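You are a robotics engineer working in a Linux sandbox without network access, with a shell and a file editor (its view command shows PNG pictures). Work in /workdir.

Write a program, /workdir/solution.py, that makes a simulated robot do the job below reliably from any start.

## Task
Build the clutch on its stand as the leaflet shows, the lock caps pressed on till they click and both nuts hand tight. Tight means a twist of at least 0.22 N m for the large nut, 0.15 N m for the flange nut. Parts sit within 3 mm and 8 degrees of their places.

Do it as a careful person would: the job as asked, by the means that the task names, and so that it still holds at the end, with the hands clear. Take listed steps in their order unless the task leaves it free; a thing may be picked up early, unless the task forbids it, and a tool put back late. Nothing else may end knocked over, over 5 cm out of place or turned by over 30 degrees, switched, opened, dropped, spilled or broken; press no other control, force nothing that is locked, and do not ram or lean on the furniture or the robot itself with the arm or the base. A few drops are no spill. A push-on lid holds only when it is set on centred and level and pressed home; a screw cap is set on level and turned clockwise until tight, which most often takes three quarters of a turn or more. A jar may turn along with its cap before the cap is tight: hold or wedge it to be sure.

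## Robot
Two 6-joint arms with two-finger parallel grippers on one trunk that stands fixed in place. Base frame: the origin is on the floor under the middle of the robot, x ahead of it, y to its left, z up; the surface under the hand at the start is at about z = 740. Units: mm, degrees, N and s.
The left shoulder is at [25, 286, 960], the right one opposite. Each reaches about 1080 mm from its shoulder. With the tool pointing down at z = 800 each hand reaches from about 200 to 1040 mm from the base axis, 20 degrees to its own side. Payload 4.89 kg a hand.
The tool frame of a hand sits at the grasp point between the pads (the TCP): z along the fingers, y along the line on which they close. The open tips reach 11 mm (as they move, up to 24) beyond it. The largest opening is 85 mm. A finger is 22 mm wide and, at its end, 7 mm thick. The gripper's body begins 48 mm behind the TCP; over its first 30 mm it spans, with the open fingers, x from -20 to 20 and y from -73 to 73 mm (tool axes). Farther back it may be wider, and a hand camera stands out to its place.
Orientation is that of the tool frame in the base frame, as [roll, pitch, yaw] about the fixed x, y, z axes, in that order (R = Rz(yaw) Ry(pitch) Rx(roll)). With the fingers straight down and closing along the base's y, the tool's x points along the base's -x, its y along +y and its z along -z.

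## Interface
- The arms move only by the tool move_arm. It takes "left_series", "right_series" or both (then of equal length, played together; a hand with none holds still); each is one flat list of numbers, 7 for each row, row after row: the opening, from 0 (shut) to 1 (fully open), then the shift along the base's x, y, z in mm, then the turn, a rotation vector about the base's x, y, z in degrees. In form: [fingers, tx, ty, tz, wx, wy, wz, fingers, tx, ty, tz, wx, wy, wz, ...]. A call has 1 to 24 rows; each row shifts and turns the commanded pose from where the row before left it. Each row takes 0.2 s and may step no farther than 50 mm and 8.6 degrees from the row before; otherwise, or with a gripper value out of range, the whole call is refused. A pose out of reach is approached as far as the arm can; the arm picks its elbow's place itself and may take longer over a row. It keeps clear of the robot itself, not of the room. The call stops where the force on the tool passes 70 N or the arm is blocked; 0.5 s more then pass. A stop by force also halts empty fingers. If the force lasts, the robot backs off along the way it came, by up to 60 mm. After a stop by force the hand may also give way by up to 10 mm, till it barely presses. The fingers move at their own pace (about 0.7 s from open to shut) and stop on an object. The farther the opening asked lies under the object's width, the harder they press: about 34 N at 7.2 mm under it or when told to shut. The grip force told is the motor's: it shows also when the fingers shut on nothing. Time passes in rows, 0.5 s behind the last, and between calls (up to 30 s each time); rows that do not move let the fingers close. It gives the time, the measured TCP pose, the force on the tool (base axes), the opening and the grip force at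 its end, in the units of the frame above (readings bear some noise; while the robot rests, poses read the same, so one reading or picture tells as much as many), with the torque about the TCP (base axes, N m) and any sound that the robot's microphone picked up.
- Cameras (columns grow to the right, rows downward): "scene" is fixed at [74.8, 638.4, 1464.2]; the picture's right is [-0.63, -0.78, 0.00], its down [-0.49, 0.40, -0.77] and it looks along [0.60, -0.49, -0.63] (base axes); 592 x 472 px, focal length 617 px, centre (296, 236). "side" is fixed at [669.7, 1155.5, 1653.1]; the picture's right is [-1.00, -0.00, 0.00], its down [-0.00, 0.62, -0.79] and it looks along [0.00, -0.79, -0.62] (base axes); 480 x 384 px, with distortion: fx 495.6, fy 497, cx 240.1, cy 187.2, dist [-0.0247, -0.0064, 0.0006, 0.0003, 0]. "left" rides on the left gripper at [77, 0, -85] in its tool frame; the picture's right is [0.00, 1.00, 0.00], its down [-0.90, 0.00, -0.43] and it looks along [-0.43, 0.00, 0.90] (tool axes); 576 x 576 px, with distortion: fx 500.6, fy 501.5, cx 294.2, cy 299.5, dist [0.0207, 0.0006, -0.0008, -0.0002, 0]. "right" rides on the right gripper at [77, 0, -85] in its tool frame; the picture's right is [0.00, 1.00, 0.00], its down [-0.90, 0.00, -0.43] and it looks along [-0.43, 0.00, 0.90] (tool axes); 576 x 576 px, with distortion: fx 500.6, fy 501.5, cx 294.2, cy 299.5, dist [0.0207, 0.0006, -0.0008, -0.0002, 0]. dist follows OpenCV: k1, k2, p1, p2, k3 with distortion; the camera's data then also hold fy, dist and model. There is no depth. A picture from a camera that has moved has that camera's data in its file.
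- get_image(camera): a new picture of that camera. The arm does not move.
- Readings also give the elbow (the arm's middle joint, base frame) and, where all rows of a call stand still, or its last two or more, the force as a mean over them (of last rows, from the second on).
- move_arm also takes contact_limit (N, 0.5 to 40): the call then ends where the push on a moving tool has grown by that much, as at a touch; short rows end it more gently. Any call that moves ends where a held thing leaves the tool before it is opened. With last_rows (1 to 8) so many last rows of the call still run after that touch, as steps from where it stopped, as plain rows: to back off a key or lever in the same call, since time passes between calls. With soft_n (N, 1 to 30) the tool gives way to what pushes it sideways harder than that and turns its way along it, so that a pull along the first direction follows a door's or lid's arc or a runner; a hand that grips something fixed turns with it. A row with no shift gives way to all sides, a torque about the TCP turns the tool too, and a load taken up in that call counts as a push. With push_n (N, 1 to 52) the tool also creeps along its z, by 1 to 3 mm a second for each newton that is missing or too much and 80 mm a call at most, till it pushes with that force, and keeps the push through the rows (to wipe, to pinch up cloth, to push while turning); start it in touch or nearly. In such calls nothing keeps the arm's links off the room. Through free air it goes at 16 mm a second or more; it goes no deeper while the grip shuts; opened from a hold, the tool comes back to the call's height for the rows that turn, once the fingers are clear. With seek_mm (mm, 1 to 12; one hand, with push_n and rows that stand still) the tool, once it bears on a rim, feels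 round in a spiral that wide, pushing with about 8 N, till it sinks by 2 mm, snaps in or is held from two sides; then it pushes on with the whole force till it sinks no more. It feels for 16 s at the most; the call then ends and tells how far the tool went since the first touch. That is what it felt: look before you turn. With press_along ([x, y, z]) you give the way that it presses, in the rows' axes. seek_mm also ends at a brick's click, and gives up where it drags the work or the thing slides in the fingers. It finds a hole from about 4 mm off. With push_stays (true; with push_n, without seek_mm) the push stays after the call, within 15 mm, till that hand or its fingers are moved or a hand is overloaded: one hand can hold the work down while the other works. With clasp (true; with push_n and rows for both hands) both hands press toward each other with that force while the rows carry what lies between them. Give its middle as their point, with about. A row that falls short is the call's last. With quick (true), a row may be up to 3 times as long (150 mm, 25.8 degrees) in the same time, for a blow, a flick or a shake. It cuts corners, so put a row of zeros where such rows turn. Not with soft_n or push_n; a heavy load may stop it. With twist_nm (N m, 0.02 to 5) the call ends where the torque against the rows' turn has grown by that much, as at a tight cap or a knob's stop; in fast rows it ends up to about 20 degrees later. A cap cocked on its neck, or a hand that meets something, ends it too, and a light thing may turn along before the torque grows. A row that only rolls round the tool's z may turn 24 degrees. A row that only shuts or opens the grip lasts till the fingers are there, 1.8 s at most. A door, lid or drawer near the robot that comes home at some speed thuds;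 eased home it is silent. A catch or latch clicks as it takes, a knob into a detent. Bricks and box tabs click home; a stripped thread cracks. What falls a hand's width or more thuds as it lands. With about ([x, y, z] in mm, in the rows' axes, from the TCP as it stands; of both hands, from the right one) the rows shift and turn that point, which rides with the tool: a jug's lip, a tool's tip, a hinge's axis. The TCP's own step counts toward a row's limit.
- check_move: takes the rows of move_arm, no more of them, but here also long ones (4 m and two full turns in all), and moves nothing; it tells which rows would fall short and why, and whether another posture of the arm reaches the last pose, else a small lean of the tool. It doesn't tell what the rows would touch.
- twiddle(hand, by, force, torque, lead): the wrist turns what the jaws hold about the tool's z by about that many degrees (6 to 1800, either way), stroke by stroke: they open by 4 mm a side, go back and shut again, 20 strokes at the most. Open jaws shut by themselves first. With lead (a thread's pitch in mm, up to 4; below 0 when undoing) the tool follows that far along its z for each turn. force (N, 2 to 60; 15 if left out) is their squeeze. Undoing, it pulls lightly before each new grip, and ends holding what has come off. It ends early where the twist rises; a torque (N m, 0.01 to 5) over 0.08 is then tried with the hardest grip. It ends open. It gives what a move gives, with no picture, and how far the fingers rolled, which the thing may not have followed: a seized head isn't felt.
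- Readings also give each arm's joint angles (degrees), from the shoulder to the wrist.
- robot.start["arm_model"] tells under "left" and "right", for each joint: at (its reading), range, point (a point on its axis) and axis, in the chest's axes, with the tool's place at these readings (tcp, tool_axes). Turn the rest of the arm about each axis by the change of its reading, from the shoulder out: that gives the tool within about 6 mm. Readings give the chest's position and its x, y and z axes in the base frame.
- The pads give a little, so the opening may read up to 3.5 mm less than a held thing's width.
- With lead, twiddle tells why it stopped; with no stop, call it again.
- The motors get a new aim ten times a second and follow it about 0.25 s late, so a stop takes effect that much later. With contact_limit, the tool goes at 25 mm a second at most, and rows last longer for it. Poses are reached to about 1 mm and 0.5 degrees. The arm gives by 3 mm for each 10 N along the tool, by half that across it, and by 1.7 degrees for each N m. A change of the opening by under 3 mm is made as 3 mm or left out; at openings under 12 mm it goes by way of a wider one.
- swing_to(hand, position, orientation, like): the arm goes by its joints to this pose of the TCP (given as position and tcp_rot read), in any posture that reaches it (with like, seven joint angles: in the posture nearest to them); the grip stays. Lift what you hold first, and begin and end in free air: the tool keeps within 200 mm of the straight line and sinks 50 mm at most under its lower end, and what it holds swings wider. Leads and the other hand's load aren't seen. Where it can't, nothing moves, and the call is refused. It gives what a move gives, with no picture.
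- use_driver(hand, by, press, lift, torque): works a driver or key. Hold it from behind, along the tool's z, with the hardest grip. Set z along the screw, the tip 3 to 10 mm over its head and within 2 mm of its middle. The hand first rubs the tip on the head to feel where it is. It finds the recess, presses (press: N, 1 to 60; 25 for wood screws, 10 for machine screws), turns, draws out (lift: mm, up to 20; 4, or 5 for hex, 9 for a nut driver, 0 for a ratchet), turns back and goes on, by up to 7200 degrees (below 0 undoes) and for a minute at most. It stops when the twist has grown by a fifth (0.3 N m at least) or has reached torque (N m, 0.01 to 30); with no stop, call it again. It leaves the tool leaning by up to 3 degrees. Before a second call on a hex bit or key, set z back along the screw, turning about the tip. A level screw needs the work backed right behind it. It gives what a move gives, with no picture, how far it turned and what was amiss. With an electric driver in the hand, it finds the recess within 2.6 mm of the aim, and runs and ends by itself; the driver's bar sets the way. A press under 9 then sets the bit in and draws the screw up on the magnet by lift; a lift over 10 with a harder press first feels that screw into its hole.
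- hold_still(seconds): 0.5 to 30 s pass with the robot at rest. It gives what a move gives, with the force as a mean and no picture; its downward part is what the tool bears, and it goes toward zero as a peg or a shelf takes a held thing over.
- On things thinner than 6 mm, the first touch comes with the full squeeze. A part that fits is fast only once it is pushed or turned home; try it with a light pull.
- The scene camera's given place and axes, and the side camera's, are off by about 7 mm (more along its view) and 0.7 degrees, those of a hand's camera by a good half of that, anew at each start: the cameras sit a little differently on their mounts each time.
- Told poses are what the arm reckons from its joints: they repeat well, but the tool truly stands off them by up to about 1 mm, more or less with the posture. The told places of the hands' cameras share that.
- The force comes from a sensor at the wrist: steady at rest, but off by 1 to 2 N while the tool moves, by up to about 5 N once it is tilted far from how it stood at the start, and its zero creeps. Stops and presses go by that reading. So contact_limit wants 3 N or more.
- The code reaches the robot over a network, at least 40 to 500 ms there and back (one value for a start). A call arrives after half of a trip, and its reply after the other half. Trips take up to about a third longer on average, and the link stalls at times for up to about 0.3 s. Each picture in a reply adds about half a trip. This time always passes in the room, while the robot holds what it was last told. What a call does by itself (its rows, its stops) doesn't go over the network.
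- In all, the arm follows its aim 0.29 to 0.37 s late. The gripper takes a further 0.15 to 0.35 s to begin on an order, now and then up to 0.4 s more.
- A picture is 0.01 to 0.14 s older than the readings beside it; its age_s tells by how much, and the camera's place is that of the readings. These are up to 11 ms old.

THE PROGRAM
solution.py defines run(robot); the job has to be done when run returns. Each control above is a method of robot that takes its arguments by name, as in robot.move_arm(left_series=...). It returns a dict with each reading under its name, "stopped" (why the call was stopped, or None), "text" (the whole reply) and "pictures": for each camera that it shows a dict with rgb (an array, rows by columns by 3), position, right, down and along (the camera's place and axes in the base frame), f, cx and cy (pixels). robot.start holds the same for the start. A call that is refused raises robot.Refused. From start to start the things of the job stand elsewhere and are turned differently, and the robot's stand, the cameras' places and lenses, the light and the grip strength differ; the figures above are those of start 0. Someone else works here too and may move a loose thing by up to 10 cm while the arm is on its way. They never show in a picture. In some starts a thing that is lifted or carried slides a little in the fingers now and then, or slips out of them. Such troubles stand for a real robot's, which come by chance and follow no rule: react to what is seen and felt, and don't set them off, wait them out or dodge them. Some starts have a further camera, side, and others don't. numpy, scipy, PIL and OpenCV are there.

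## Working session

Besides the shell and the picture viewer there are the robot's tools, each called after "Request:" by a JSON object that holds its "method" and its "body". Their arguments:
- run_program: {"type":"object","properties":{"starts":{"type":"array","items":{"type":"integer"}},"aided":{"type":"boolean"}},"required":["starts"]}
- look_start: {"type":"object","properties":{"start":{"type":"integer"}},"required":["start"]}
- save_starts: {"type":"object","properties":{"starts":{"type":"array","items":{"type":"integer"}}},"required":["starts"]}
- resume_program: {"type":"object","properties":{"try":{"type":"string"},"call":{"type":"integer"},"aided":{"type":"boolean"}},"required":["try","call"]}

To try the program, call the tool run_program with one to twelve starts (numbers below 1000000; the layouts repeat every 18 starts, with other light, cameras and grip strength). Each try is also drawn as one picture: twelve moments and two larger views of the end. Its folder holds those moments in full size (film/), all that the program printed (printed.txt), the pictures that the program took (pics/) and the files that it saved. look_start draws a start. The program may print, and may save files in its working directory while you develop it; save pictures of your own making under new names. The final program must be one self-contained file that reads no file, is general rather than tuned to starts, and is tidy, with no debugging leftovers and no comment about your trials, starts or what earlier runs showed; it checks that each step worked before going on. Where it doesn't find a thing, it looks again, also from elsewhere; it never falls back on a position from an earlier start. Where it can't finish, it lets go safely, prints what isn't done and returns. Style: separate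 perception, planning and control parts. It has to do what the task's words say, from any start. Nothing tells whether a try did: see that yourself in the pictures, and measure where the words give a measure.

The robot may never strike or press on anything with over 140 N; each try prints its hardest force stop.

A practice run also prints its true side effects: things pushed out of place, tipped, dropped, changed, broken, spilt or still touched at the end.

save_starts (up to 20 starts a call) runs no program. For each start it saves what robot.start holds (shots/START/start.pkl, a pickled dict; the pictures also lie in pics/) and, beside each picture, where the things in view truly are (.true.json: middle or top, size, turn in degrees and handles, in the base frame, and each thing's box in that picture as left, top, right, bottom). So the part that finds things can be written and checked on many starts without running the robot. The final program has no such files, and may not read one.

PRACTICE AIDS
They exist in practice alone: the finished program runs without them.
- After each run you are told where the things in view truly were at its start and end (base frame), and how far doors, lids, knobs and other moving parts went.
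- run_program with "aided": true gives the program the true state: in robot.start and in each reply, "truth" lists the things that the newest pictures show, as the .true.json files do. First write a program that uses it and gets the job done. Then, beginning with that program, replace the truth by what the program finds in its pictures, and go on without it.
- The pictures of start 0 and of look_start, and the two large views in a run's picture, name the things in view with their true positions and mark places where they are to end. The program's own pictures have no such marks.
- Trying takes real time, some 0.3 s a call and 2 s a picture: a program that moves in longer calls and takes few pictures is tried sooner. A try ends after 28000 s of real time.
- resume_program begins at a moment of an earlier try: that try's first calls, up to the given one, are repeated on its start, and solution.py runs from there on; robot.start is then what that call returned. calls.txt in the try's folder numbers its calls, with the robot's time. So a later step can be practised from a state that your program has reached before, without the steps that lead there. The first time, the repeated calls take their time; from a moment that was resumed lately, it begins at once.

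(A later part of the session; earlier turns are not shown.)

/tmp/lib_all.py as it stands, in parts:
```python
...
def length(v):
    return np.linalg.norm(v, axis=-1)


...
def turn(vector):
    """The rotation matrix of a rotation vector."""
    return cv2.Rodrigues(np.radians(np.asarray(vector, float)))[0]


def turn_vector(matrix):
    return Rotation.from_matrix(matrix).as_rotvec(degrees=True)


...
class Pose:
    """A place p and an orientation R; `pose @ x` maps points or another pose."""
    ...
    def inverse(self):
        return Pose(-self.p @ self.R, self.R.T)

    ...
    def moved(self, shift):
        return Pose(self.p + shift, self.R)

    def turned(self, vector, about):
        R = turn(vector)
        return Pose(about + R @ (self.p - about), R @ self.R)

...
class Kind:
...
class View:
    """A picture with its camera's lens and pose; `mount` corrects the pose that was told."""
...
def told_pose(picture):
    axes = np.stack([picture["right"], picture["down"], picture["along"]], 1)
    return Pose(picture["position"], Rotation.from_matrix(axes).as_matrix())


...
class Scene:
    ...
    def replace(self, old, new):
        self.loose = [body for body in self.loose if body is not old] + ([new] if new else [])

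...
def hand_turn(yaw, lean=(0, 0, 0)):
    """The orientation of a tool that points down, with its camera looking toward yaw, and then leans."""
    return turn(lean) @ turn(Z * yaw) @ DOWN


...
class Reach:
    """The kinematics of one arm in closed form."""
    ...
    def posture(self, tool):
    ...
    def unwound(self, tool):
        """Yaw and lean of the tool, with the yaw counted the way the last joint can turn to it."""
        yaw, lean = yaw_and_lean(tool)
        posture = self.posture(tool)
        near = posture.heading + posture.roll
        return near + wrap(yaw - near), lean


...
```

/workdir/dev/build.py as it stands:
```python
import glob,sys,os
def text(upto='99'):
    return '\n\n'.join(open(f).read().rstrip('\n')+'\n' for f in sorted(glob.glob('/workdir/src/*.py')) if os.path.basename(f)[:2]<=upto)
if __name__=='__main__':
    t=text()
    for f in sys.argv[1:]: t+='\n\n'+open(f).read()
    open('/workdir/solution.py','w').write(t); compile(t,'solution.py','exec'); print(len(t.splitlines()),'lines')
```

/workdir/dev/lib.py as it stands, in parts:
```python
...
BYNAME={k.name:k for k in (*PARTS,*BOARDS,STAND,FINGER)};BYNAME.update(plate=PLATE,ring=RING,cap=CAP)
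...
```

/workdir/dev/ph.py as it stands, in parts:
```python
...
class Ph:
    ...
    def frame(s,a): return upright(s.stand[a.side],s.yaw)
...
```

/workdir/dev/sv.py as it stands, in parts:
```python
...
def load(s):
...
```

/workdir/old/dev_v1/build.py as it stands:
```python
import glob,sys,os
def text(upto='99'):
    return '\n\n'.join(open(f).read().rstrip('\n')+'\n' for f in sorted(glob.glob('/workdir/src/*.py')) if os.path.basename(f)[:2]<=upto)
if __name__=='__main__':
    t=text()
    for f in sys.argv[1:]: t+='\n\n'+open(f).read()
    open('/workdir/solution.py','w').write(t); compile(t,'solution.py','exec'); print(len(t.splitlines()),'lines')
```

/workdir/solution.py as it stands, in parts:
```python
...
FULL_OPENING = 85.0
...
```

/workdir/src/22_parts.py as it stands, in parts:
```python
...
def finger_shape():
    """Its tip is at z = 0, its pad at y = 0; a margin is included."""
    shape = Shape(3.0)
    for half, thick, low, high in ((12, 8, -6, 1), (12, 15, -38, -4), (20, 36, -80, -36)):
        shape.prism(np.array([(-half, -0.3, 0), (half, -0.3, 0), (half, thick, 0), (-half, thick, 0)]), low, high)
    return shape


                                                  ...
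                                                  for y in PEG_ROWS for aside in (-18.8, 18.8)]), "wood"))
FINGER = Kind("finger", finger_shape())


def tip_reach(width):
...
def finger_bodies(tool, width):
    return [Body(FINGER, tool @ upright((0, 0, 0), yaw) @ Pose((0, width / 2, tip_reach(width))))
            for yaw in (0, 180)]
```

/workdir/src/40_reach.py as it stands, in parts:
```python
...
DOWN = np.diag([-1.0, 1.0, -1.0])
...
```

View /workdir/view/a.png

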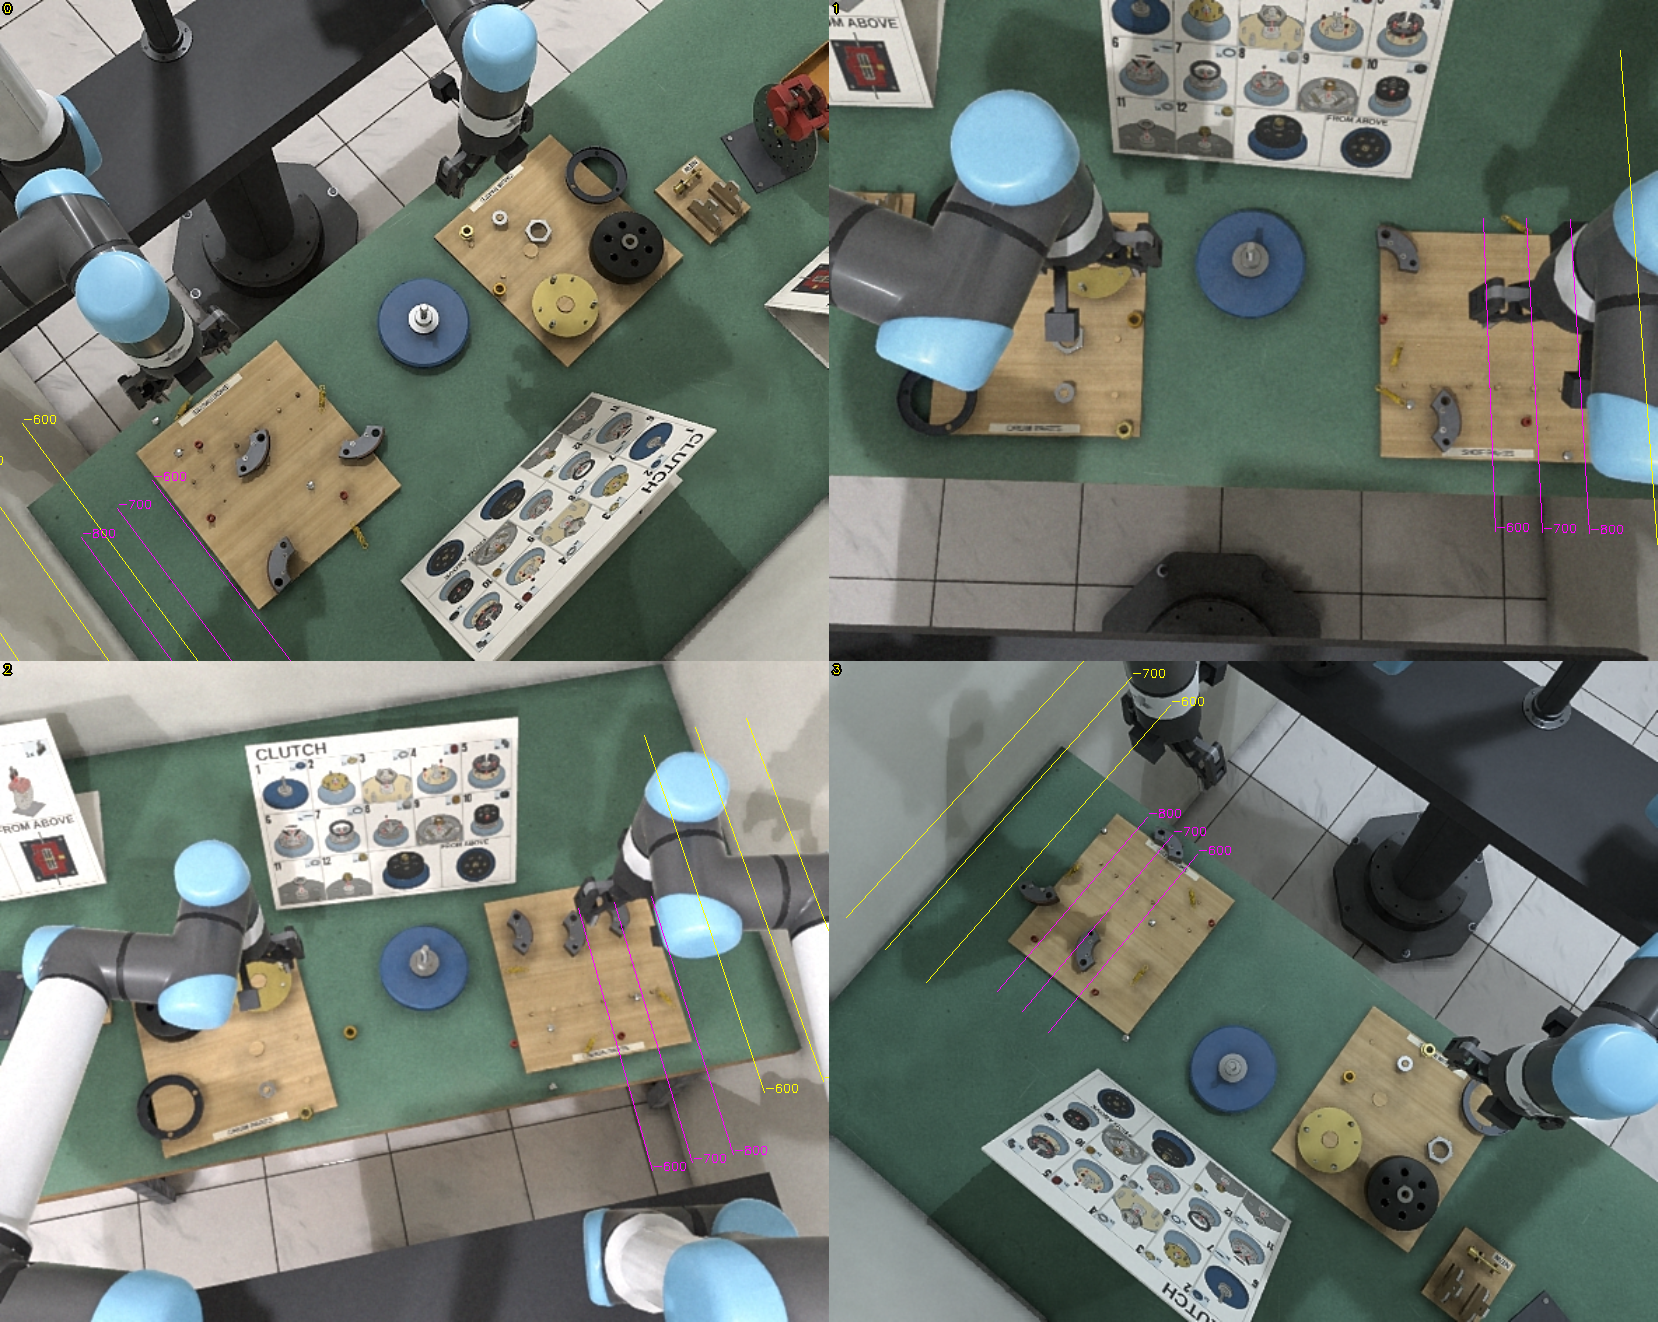

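```bash
cd /workdir/dev; python3 - <<'E'
from sv import *
for s in (0,1,3,9,12,15,16):
    st=pickle.load(open(f'/workdir/shots/{s}/start.pkl','rb'));r=Reach(st['arm_model']['right'],Pose(st['chest position'],np.array(st['chest axes']).T))
    d=pickle.load(open(f'/workdir/data/scene{s}.pkl','rb'));by=d['boards']['right'][1][1]
    vs,sp=load(s)['right'];print(s,'wall',round(by-320),[(round(float(r.posture(v.tool).joints[1][1]-by+320)),round(float(length(np.array(v.e['read']['right_wrist_force']))),1),v.e['pic'].get('age_s'),str(v.e['read'].get('stopped'))[:10]) for v in vs if v.e['name']=='survey'])
for s in range(18):
    st=pickle.load(open(f'/workdir/shots/{s}/start.pkl','rb'));r=Reach(st['arm_model']['right'],Pose(st['chest position'],np.array(st['chest axes']).T))
    d=pickle.load(open(f'/workdir/data/scene{s}.pkl','rb'));by=d['boards']['right'][1][1]
    print(s,sorted((round(float(r.posture(Pose(p+Z*20,DOWN)).joints[1][1]-by+320)),n,round(p[1]-by+320),round(float(sc),2)) for n,p,R,sc in d['loose'] if p[1]<-150)[:2])
E
```

```text
0 wall -600 [(136, 0.6, 0.054, 'None'), (138, 0.5, 0.046, 'None'), (257, 0.6, 0.029, 'None'), (260, 1.6, 0.051, 'None')]
1 wall -600 [(90, 1.0, 0.031, 'None'), (98, 1.3, 0.025, 'None'), (208, 1.1, 0.045, 'None'), (210, 1.6, 0.05, 'None')]
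3 wall -700 [(130, 1.3, 0.115, 'None'), (139, 1.4, 0.115, 'None'), (254, 1.2, 0.089, 'None'), (253, 1.3, 0.096, 'None')]
9 wall -606 [(138, 0.9, 0.123, 'None'), (142, 0.6, 0.111, 'None'), (260, 1.0, 0.124, 'None'), (263, 0.6, 0.096, 'None')]
12 wall -700 [(155, 0.6, 0.031, 'None'), (168, 1.0, 0.024, 'None'), (276, 0.5, 0.029, 'None'), (275, 0.5, 0.023, 'None')]
15 wall -652 [(141, 1.7, 0.032, 'None'), (147, 0.8, 0.027, 'None'), (262, 0.4, 0.054, 'None'), (263, 1.1, 0.023, 'None')]
16 wall -599 [(131, 1.2, 0.041, 'None'), (136, 1.0, 0.031, 'None'), (248, 1.0, 0.043, 'None'), (252, 0.6, 0.022, 'None')]
0 [(52, 'shoe', 162, 0.83), (57, 'damper', 165, 0.72)]
1 [(73, 'lock cap', 170, 0.53), (85, 'damper', 193, 0.57)]
2 [(83, 'shoe', 178, 0.83), (98, 'spring', 179, 0.79)]
3 [(100, 'spring', 191, 0.51), (105, 'lock cap', 185, 0.66)]
4 [(33, 'damper', 133, 0.74), (46, 'shoe', 143, 0.83)]
5 [(110, 'damper', 214, 0.67), (119, 'lock cap', 214, 0.74)]
6 [(87, 'spring', 197, 0.64), (89, 'damper', 204, 0.68)]
7 [(43, 'damper', 157, 0.74), (65, 'spring', 174, 0.67)]
8 [(87, 'damper', 170, 0.7), (135, 'spring', 203, 0.64)]
9 [(77, 'lock cap', 182, 0.6), (96, 'spring', 200, 0.59)]
10 [(42, 'shoe', 141, 0.76), (83, 'spring', 159, 0.74)]
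11 [(72, 'shoe', 181, 0.82), (87, 'lock cap', 193, 0.77)]
12 [(64, 'shoe', 130, 0.59), (112, 'damper', 187, 0.65)]
13 [(15, 'shoe', 121, 0.75), (123, 'damper', 247, 0.69)]
14 [(58, 'damper', 170, 0.67), (75, 'lock cap', 191, 0.72)]
15 [(73, 'lock cap', 104, 0.74), (108, 'damper', 208, 0.73)]
16 [(87, 'damper', 190, 0.56), (87, 'lock cap', 179, 0.6)]
17 [(77, 'spring', 165, 0.81), (80, 'shoe', 192, 0.69)]
```

```bash
cd /workdir/dev; python3 - <<'E'
from sv import *
for s in range(18):
    st=pickle.load(open(f'/workdir/shots/{s}/start.pkl','rb'));r=Reach(st['arm_model']['right'],Pose(st['chest position'],np.array(st['chest axes']).T))
    d=pickle.load(open(f'/workdir/data/scene{s}.pkl','rb'));by=d['boards']['right'][1][1];wall=round((by-320)/50)*50
    out=[]
    for n,p,R,sc in d['loose']:
        k=BYNAME[n];g=Pose(p,R)@k.grips[0].at
        if g[1]<-150: out.append((round(float(r.posture(Pose(g+Z*20,DOWN)).joints[1][1]-wall)),n,round(g[0]),round(g[1]-wall),round(Pose(p,R).yaw),round(Pose(p,R).tilt)))
    print(s,r.offset,[o for o in sorted(out) if o[0]<85])
E
```

```text
0 134.02437 [(57, 'damper', 712, 165, -4, 1), (77, 'shoe', 805, 193, 53, 1)]
1 133.97982000000002 [(74, 'lock cap', 531, 171, -3, 19)]
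2 134.05179 [(54, 'shoe', 623, 139, -104, 0)]
3 134.01238999999998 []
4 134.07022000000003 [(34, 'damper', 676, 134, -7, 2), (52, 'shoe', 572, 147, 173, 7)]
5 134.00303 []
6 133.8778 []
7 133.97199999999998 [(47, 'damper', 911, 161, -3, 0), (68, 'spring', 690, 177, 2, 7), (76, 'spring', 775, 191, 114, 35)]
8 133.9471 []
9 134.00611 [(66, 'lock cap', 613, 169, -4, 86)]
10 134.22004 [(44, 'shoe', 607, 141, 177, 8), (83, 'spring', 405, 159, -146, 58)]
11 133.95739999999998 []
12 134.04113999999998 [(77, 'shoe', 619, 152, 39, 8)]
13 134.06931 [(26, 'shoe', 824, 133, 156, 1)]
14 133.95514 [(59, 'damper', 791, 171, -6, 1), (75, 'lock cap', 844, 192, 1, 1), (79, 'spring', 562, 183, 161, 3)]
15 134.06224 [(74, 'lock cap', 390, 103, -91, 73)]
16 133.99896999999999 [(83, 'lock cap', 454, 172, 1, 87)]
17 133.95772999999997 [(62, 'shoe', 664, 168, -149, 12), (76, 'spring', 467, 164, 53, 7)]
```

```bash
cd /workdir
cat > src/50_control.py <<'E'
# ======================================================================================
# Control: one arm
# ======================================================================================

ROW_SECONDS, ROWS_IN_A_CALL = 0.2, 24


class Arm:
    """An arm with its hand and camera. `tool` is the measured pose, from which every move is reckoned."""

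    def __init__(self, robot, side):
        start = robot.start
        self.robot, self.side = robot, side
        self.reach = Reach(start["arm_model"][side], Pose(start["chest position"], np.array(start["chest axes"]).T))
        self.bias = np.zeros(3)     # of the position readings against the camera's told place
        self.offset = np.zeros(3)   # of the other arm's reckoning against this one's
        self.mount = Pose()         # from the camera's told pose to its true one
        self.mat = MAT_TINT
        self.opening = FULL_OPENING
        self.heard = []
        self._take(start)
        self.rig = self.tool.inverse() @ told_pose(start["pictures"][side])

    def _take(self, reply):
        position, angles, force, torque, width = (reply[f"{self.side}_{name}"] for name in
                                                  ("position", "tcp_rot", "wrist_force", "torque", "grip_width"))
        self.tool = Pose(position - self.bias + self.offset, Rotation.from_euler("xyz", angles, degrees=True).as_matrix())
        self.force, self.torque, self.width = np.array(force, float), np.array(torque, float), float(width)
        self.stopped = reply.get("stopped")
        if reply.get("heard"):
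            self.heard.append(str(reply["heard"]))

    def _send(self, rows, **options):
        """Plays rows of a shift and a turn. Tells whether nothing stopped them."""
        for first in range(0, len(rows), ROWS_IN_A_CALL):
            series = [float(x) for row in rows[first:first + ROWS_IN_A_CALL] for x in (self.opening / FULL_OPENING, *row)]
            self._take(self.robot.move_arm(**{f"{self.side}_series": series}, **options))
            if self.stopped:
                return False
        return True

    @property
    def camera(self):
        """The camera's pose in the tool frame."""
        return self.rig @ self.mount

    def look(self):
        picture = self.robot.get_image(camera=self.side)["pictures"][self.side]
        told = told_pose(picture).moved(self.offset)
        self.tool = told @ self.rig.inverse()
        return View(picture, told, self.mount, finger_bodies(self.tool, self.width), self.mat)

    def learn_rig(self, tools, views):
        """Brings the readings and the camera's told poses to agree, from pairs of them at several yaws."""
        rows = np.vstack([np.hstack([tool.R, np.eye(3)]) for tool in tools] + [0.2 * np.eye(6)[3:]])
        gaps = np.concatenate([view.told.p - tool.p for tool, view in zip(tools, views)] + [np.zeros(3)])
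        solved = np.linalg.lstsq(rows, gaps, rcond=None)[0]
        turns = Rotation.from_matrix([tool.R.T @ view.told.R for tool, view in zip(tools, views)])
        self.rig, self.bias = Pose(solved[:3], turns.mean().as_matrix()), self.bias - solved[3:]

    def _rows(self, start, goal, speed):
        """The rows that lead from start to goal."""
        (yaw, lean), (end_yaw, end_lean) = self.reach.unwound(start), self.reach.unwound(goal)
        way = goal.p - start.p
        count = int(max(length(way) / (speed * ROW_SECONDS), (abs(end_yaw - yaw) + length(end_lean - lean)) / 8.3)) + 1
        turns = [hand_turn(yaw + share * (end_yaw - yaw), lean + share * (end_lean - lean))
                 for share in np.linspace(0, 1, count + 1)]
        return [[*way / count, *turn_vector(after @ before.T)] for before, after in zip(turns, turns[1:])]

    def move(self, *goals, speed=200, rest=0, **options):
        """Goes through the goals and stays for `rest` rows. Tells whether nothing stopped the arm."""
        rows = [row for start, goal in zip((self.tool, *goals), goals) for row in self._rows(start, goal, speed)]
        return self._send(rows + [[0] * 6] * rest, **options)

    def shift(self, way, **options):
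        return self.move(self.tool.moved(way), **options)

    def home_in(self, goal):
        """Goes to a pose nearby as exactly as the arm can, which moves in steps of a millimetre."""
        for _ in range(3):
            self.move(goal, speed=60, rest=1)
            miss = goal.p - self.tool.p
            if length(miss[:2]) < 0.7 and abs(miss[2]) < 0.65:
                break

    def roll(self, by, step, **options):
        """Turns the hand clockwise about its axis, by `step` in each row at most."""
        count = int(np.ceil(abs(by) / step))
        return self._send([[0, 0, 0, *self.tool.axis * by / count] for _ in range(count)], **options)

    def grip(self, opening):
        self.opening = float(np.clip(opening, 0, FULL_OPENING))
        self.move(rest=2)
E
python3 - <<'E'
import re
f='/workdir/src/22_parts.py';t=open(f).read()
t=t.replace('FINGER = Kind("finger", finger_shape())\n','FINGER = Kind("finger", finger_shape())\nFULL_OPENING = 85.0\n')
open(f,'w').write(t)
E
cat > dev/x5.py <<'E'
def run(robot):
    np.set_printoptions(precision=2,suppress=True,linewidth=200)
    a=Arm(robot,'right');a.opening=0
    g=Pose((700,-540,900),hand_turn(-90,(-40,0,0)));print(g.axis,a.reach.posture(g).joints[:,1])
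    a.move(Pose((700,-400,950),g.R),g);a.shift(-Y*90,speed=10,contact_limit=4);print('tip',a.tool@(Z*24.2),'corner',a.tool@np.array([-11,0,24.2]),a.stopped)
    a.move(Pose((700,-400,950),g.R),Pose((700,-400,900),hand_turn(0)))
    for y in range(-425,-480,-3):
        g=Pose((700,y,900),hand_turn(0));a.move(g,speed=8,rest=1);e=a.tool.p-g.p
        print(y,e,turn_vector(a.tool.R@g.R.T),round(a.reach.posture(a.tool).joints[1,1],1),a.stopped)
        if e[1]>1.6 or a.stopped: break
    a.shift(Y*60)
    for k in range(6):
        b=a.look().told;a.move(a.tool.turned(X*0.2,a.tool.p),rest=1);print(turn_vector(a.look().told.R@b.R.T))
E
python3 dev/build.py dev/x5.py
```

```text
1198 lines
```

Request:
{"method": "run_program", "body": {"starts": [0], "aided": true}}

```text
start 0: the program ran to its end; ended at 42 s after 30 calls; force stops 0; side effects: none; picture: runs/021_start0/film.png
truly, at the start (base frame, mm): clutch stand middle [687.0, -1.0, 787.0], turned -152.0 degrees; drive plate middle [782.0, 248.0, 777.0], turned -90.0 degrees; clutch drum middle [807.0, 406.0, 771.0], turned -166.0 degrees; retaining ring middle [641.0, 469.0, 753.0], turned 105.0 degrees; brass spacer middle [653.0, 130.0, 747.0], turned 169.0 degrees; thick washer middle [600.0, 280.0, 761.0], turned -90.0 degrees; clutch shoe middle [865.0, -162.0, 760.0], turned 56.0 degrees; rubber damper middle [581.0, -130.0, 746.0], turned 93.0 degrees; clutch spring middle [580.0, -351.0, 753.0], turned 173.0 degrees; clutch shoe middle [610.0, -263.0, 762.0], turned -126.0 degrees; rubber damper middle [717.0, -233.0, 755.0], turned -18.0 degrees; clutch spring middle [869.0, -277.0, 747.0], turned 29.0 degrees; clutch shoe middle [801.0, -409.0, 762.0], turned 53.0 degrees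; rubber damper middle [711.0, -435.0, 746.0], turned 107.0 degrees; clutch spring middle [655.0, -131.0, 744.0], turned -164.0 degrees; large nut middle [686.0, 354.0, 754.0], turned -57.0 degrees
truly, at the end (base frame, mm): clutch stand middle [687.0, -1.0, 787.0], turned -152.0 degrees; drive plate middle [782.0, 248.0, 777.0], turned -90.0 degrees; clutch drum middle [807.0, 406.0, 771.0], turned -166.0 degrees; retaining ring middle [641.0, 469.0, 753.0], turned 105.0 degrees; brass spacer middle [653.0, 130.0, 747.0], turned 169.0 degrees; thick washer middle [600.0, 280.0, 761.0], turned -90.0 degrees; clutch shoe middle [865.0, -162.0, 760.0], turned 56.0 degrees; rubber damper middle [581.0, -130.0, 746.0], turned 93.0 degrees; clutch spring middle [580.0, -351.0, 753.0], turned 173.0 degrees; clutch shoe middle [610.0, -263.0, 762.0], turned -126.0 degrees; rubber damper middle [717.0, -233.0, 755.0], turned -18.0 degrees; clutch spring middle [869.0, -277.0, 747.0], turned 29.0 degrees; clutch shoe middle [801.0, -409.0, 762.0], turned 53.0 degrees; rubber damper middle [711.0, -435.0, 746.0], turned 107.0 degrees; clutch spring middle [655.0, -131.0, 744.0], turned -164.0 degrees; large nut middle [686.0, 354.0, 754.0], turned -57.0 degrees
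[ 0.   -0.64 -0.77] [-454.65 -501.5  -369.09 -384.41]
tip [ 699.88 -591.79  881.69] corner [ 699.9  -600.2   888.77] stopped in row 21 (right hand): the force on the tool changed by as much as was asked; the commanded pose now lies on the row's line, as far along as the tool got
-425 [-0.7  0.7 -1.2] [ 0.3  0.2 -0.2] -534.6 None
-428 [0.1 0.1 0.1] [-0.1 -0.2  0.3] -536.1 None
-431 [-0.1 -0.6  0.3] [ 0.3  0.2 -0.2] -540.5 None
-434 [0.  0.9 0.1] [-0.5  0.1  0.3] -538.9 None
-437 [ 0.2 -0.3  0.2] [-0.  -0.2 -0.2] -543.9 None
-440 [0.  0.2 0.2] [ 0.3  0.2 -0.2] -547.0 None
-443 [ 0.2  1.2 -0.8] [-0.1 -0.2  0.4] -547.2 None
-446 [-2.1  5.4 -1.6] [0.2 0.5 0.4] -547.3 None
[ 0.01 -0.01  0.01]
[ 0.4  -0.33 -0.  ]
[ 0.3   0.39 -0.01]
[0. 0. 0.]
[0. 0. 0.]
[ 0.38 -0.32  0.03]
```

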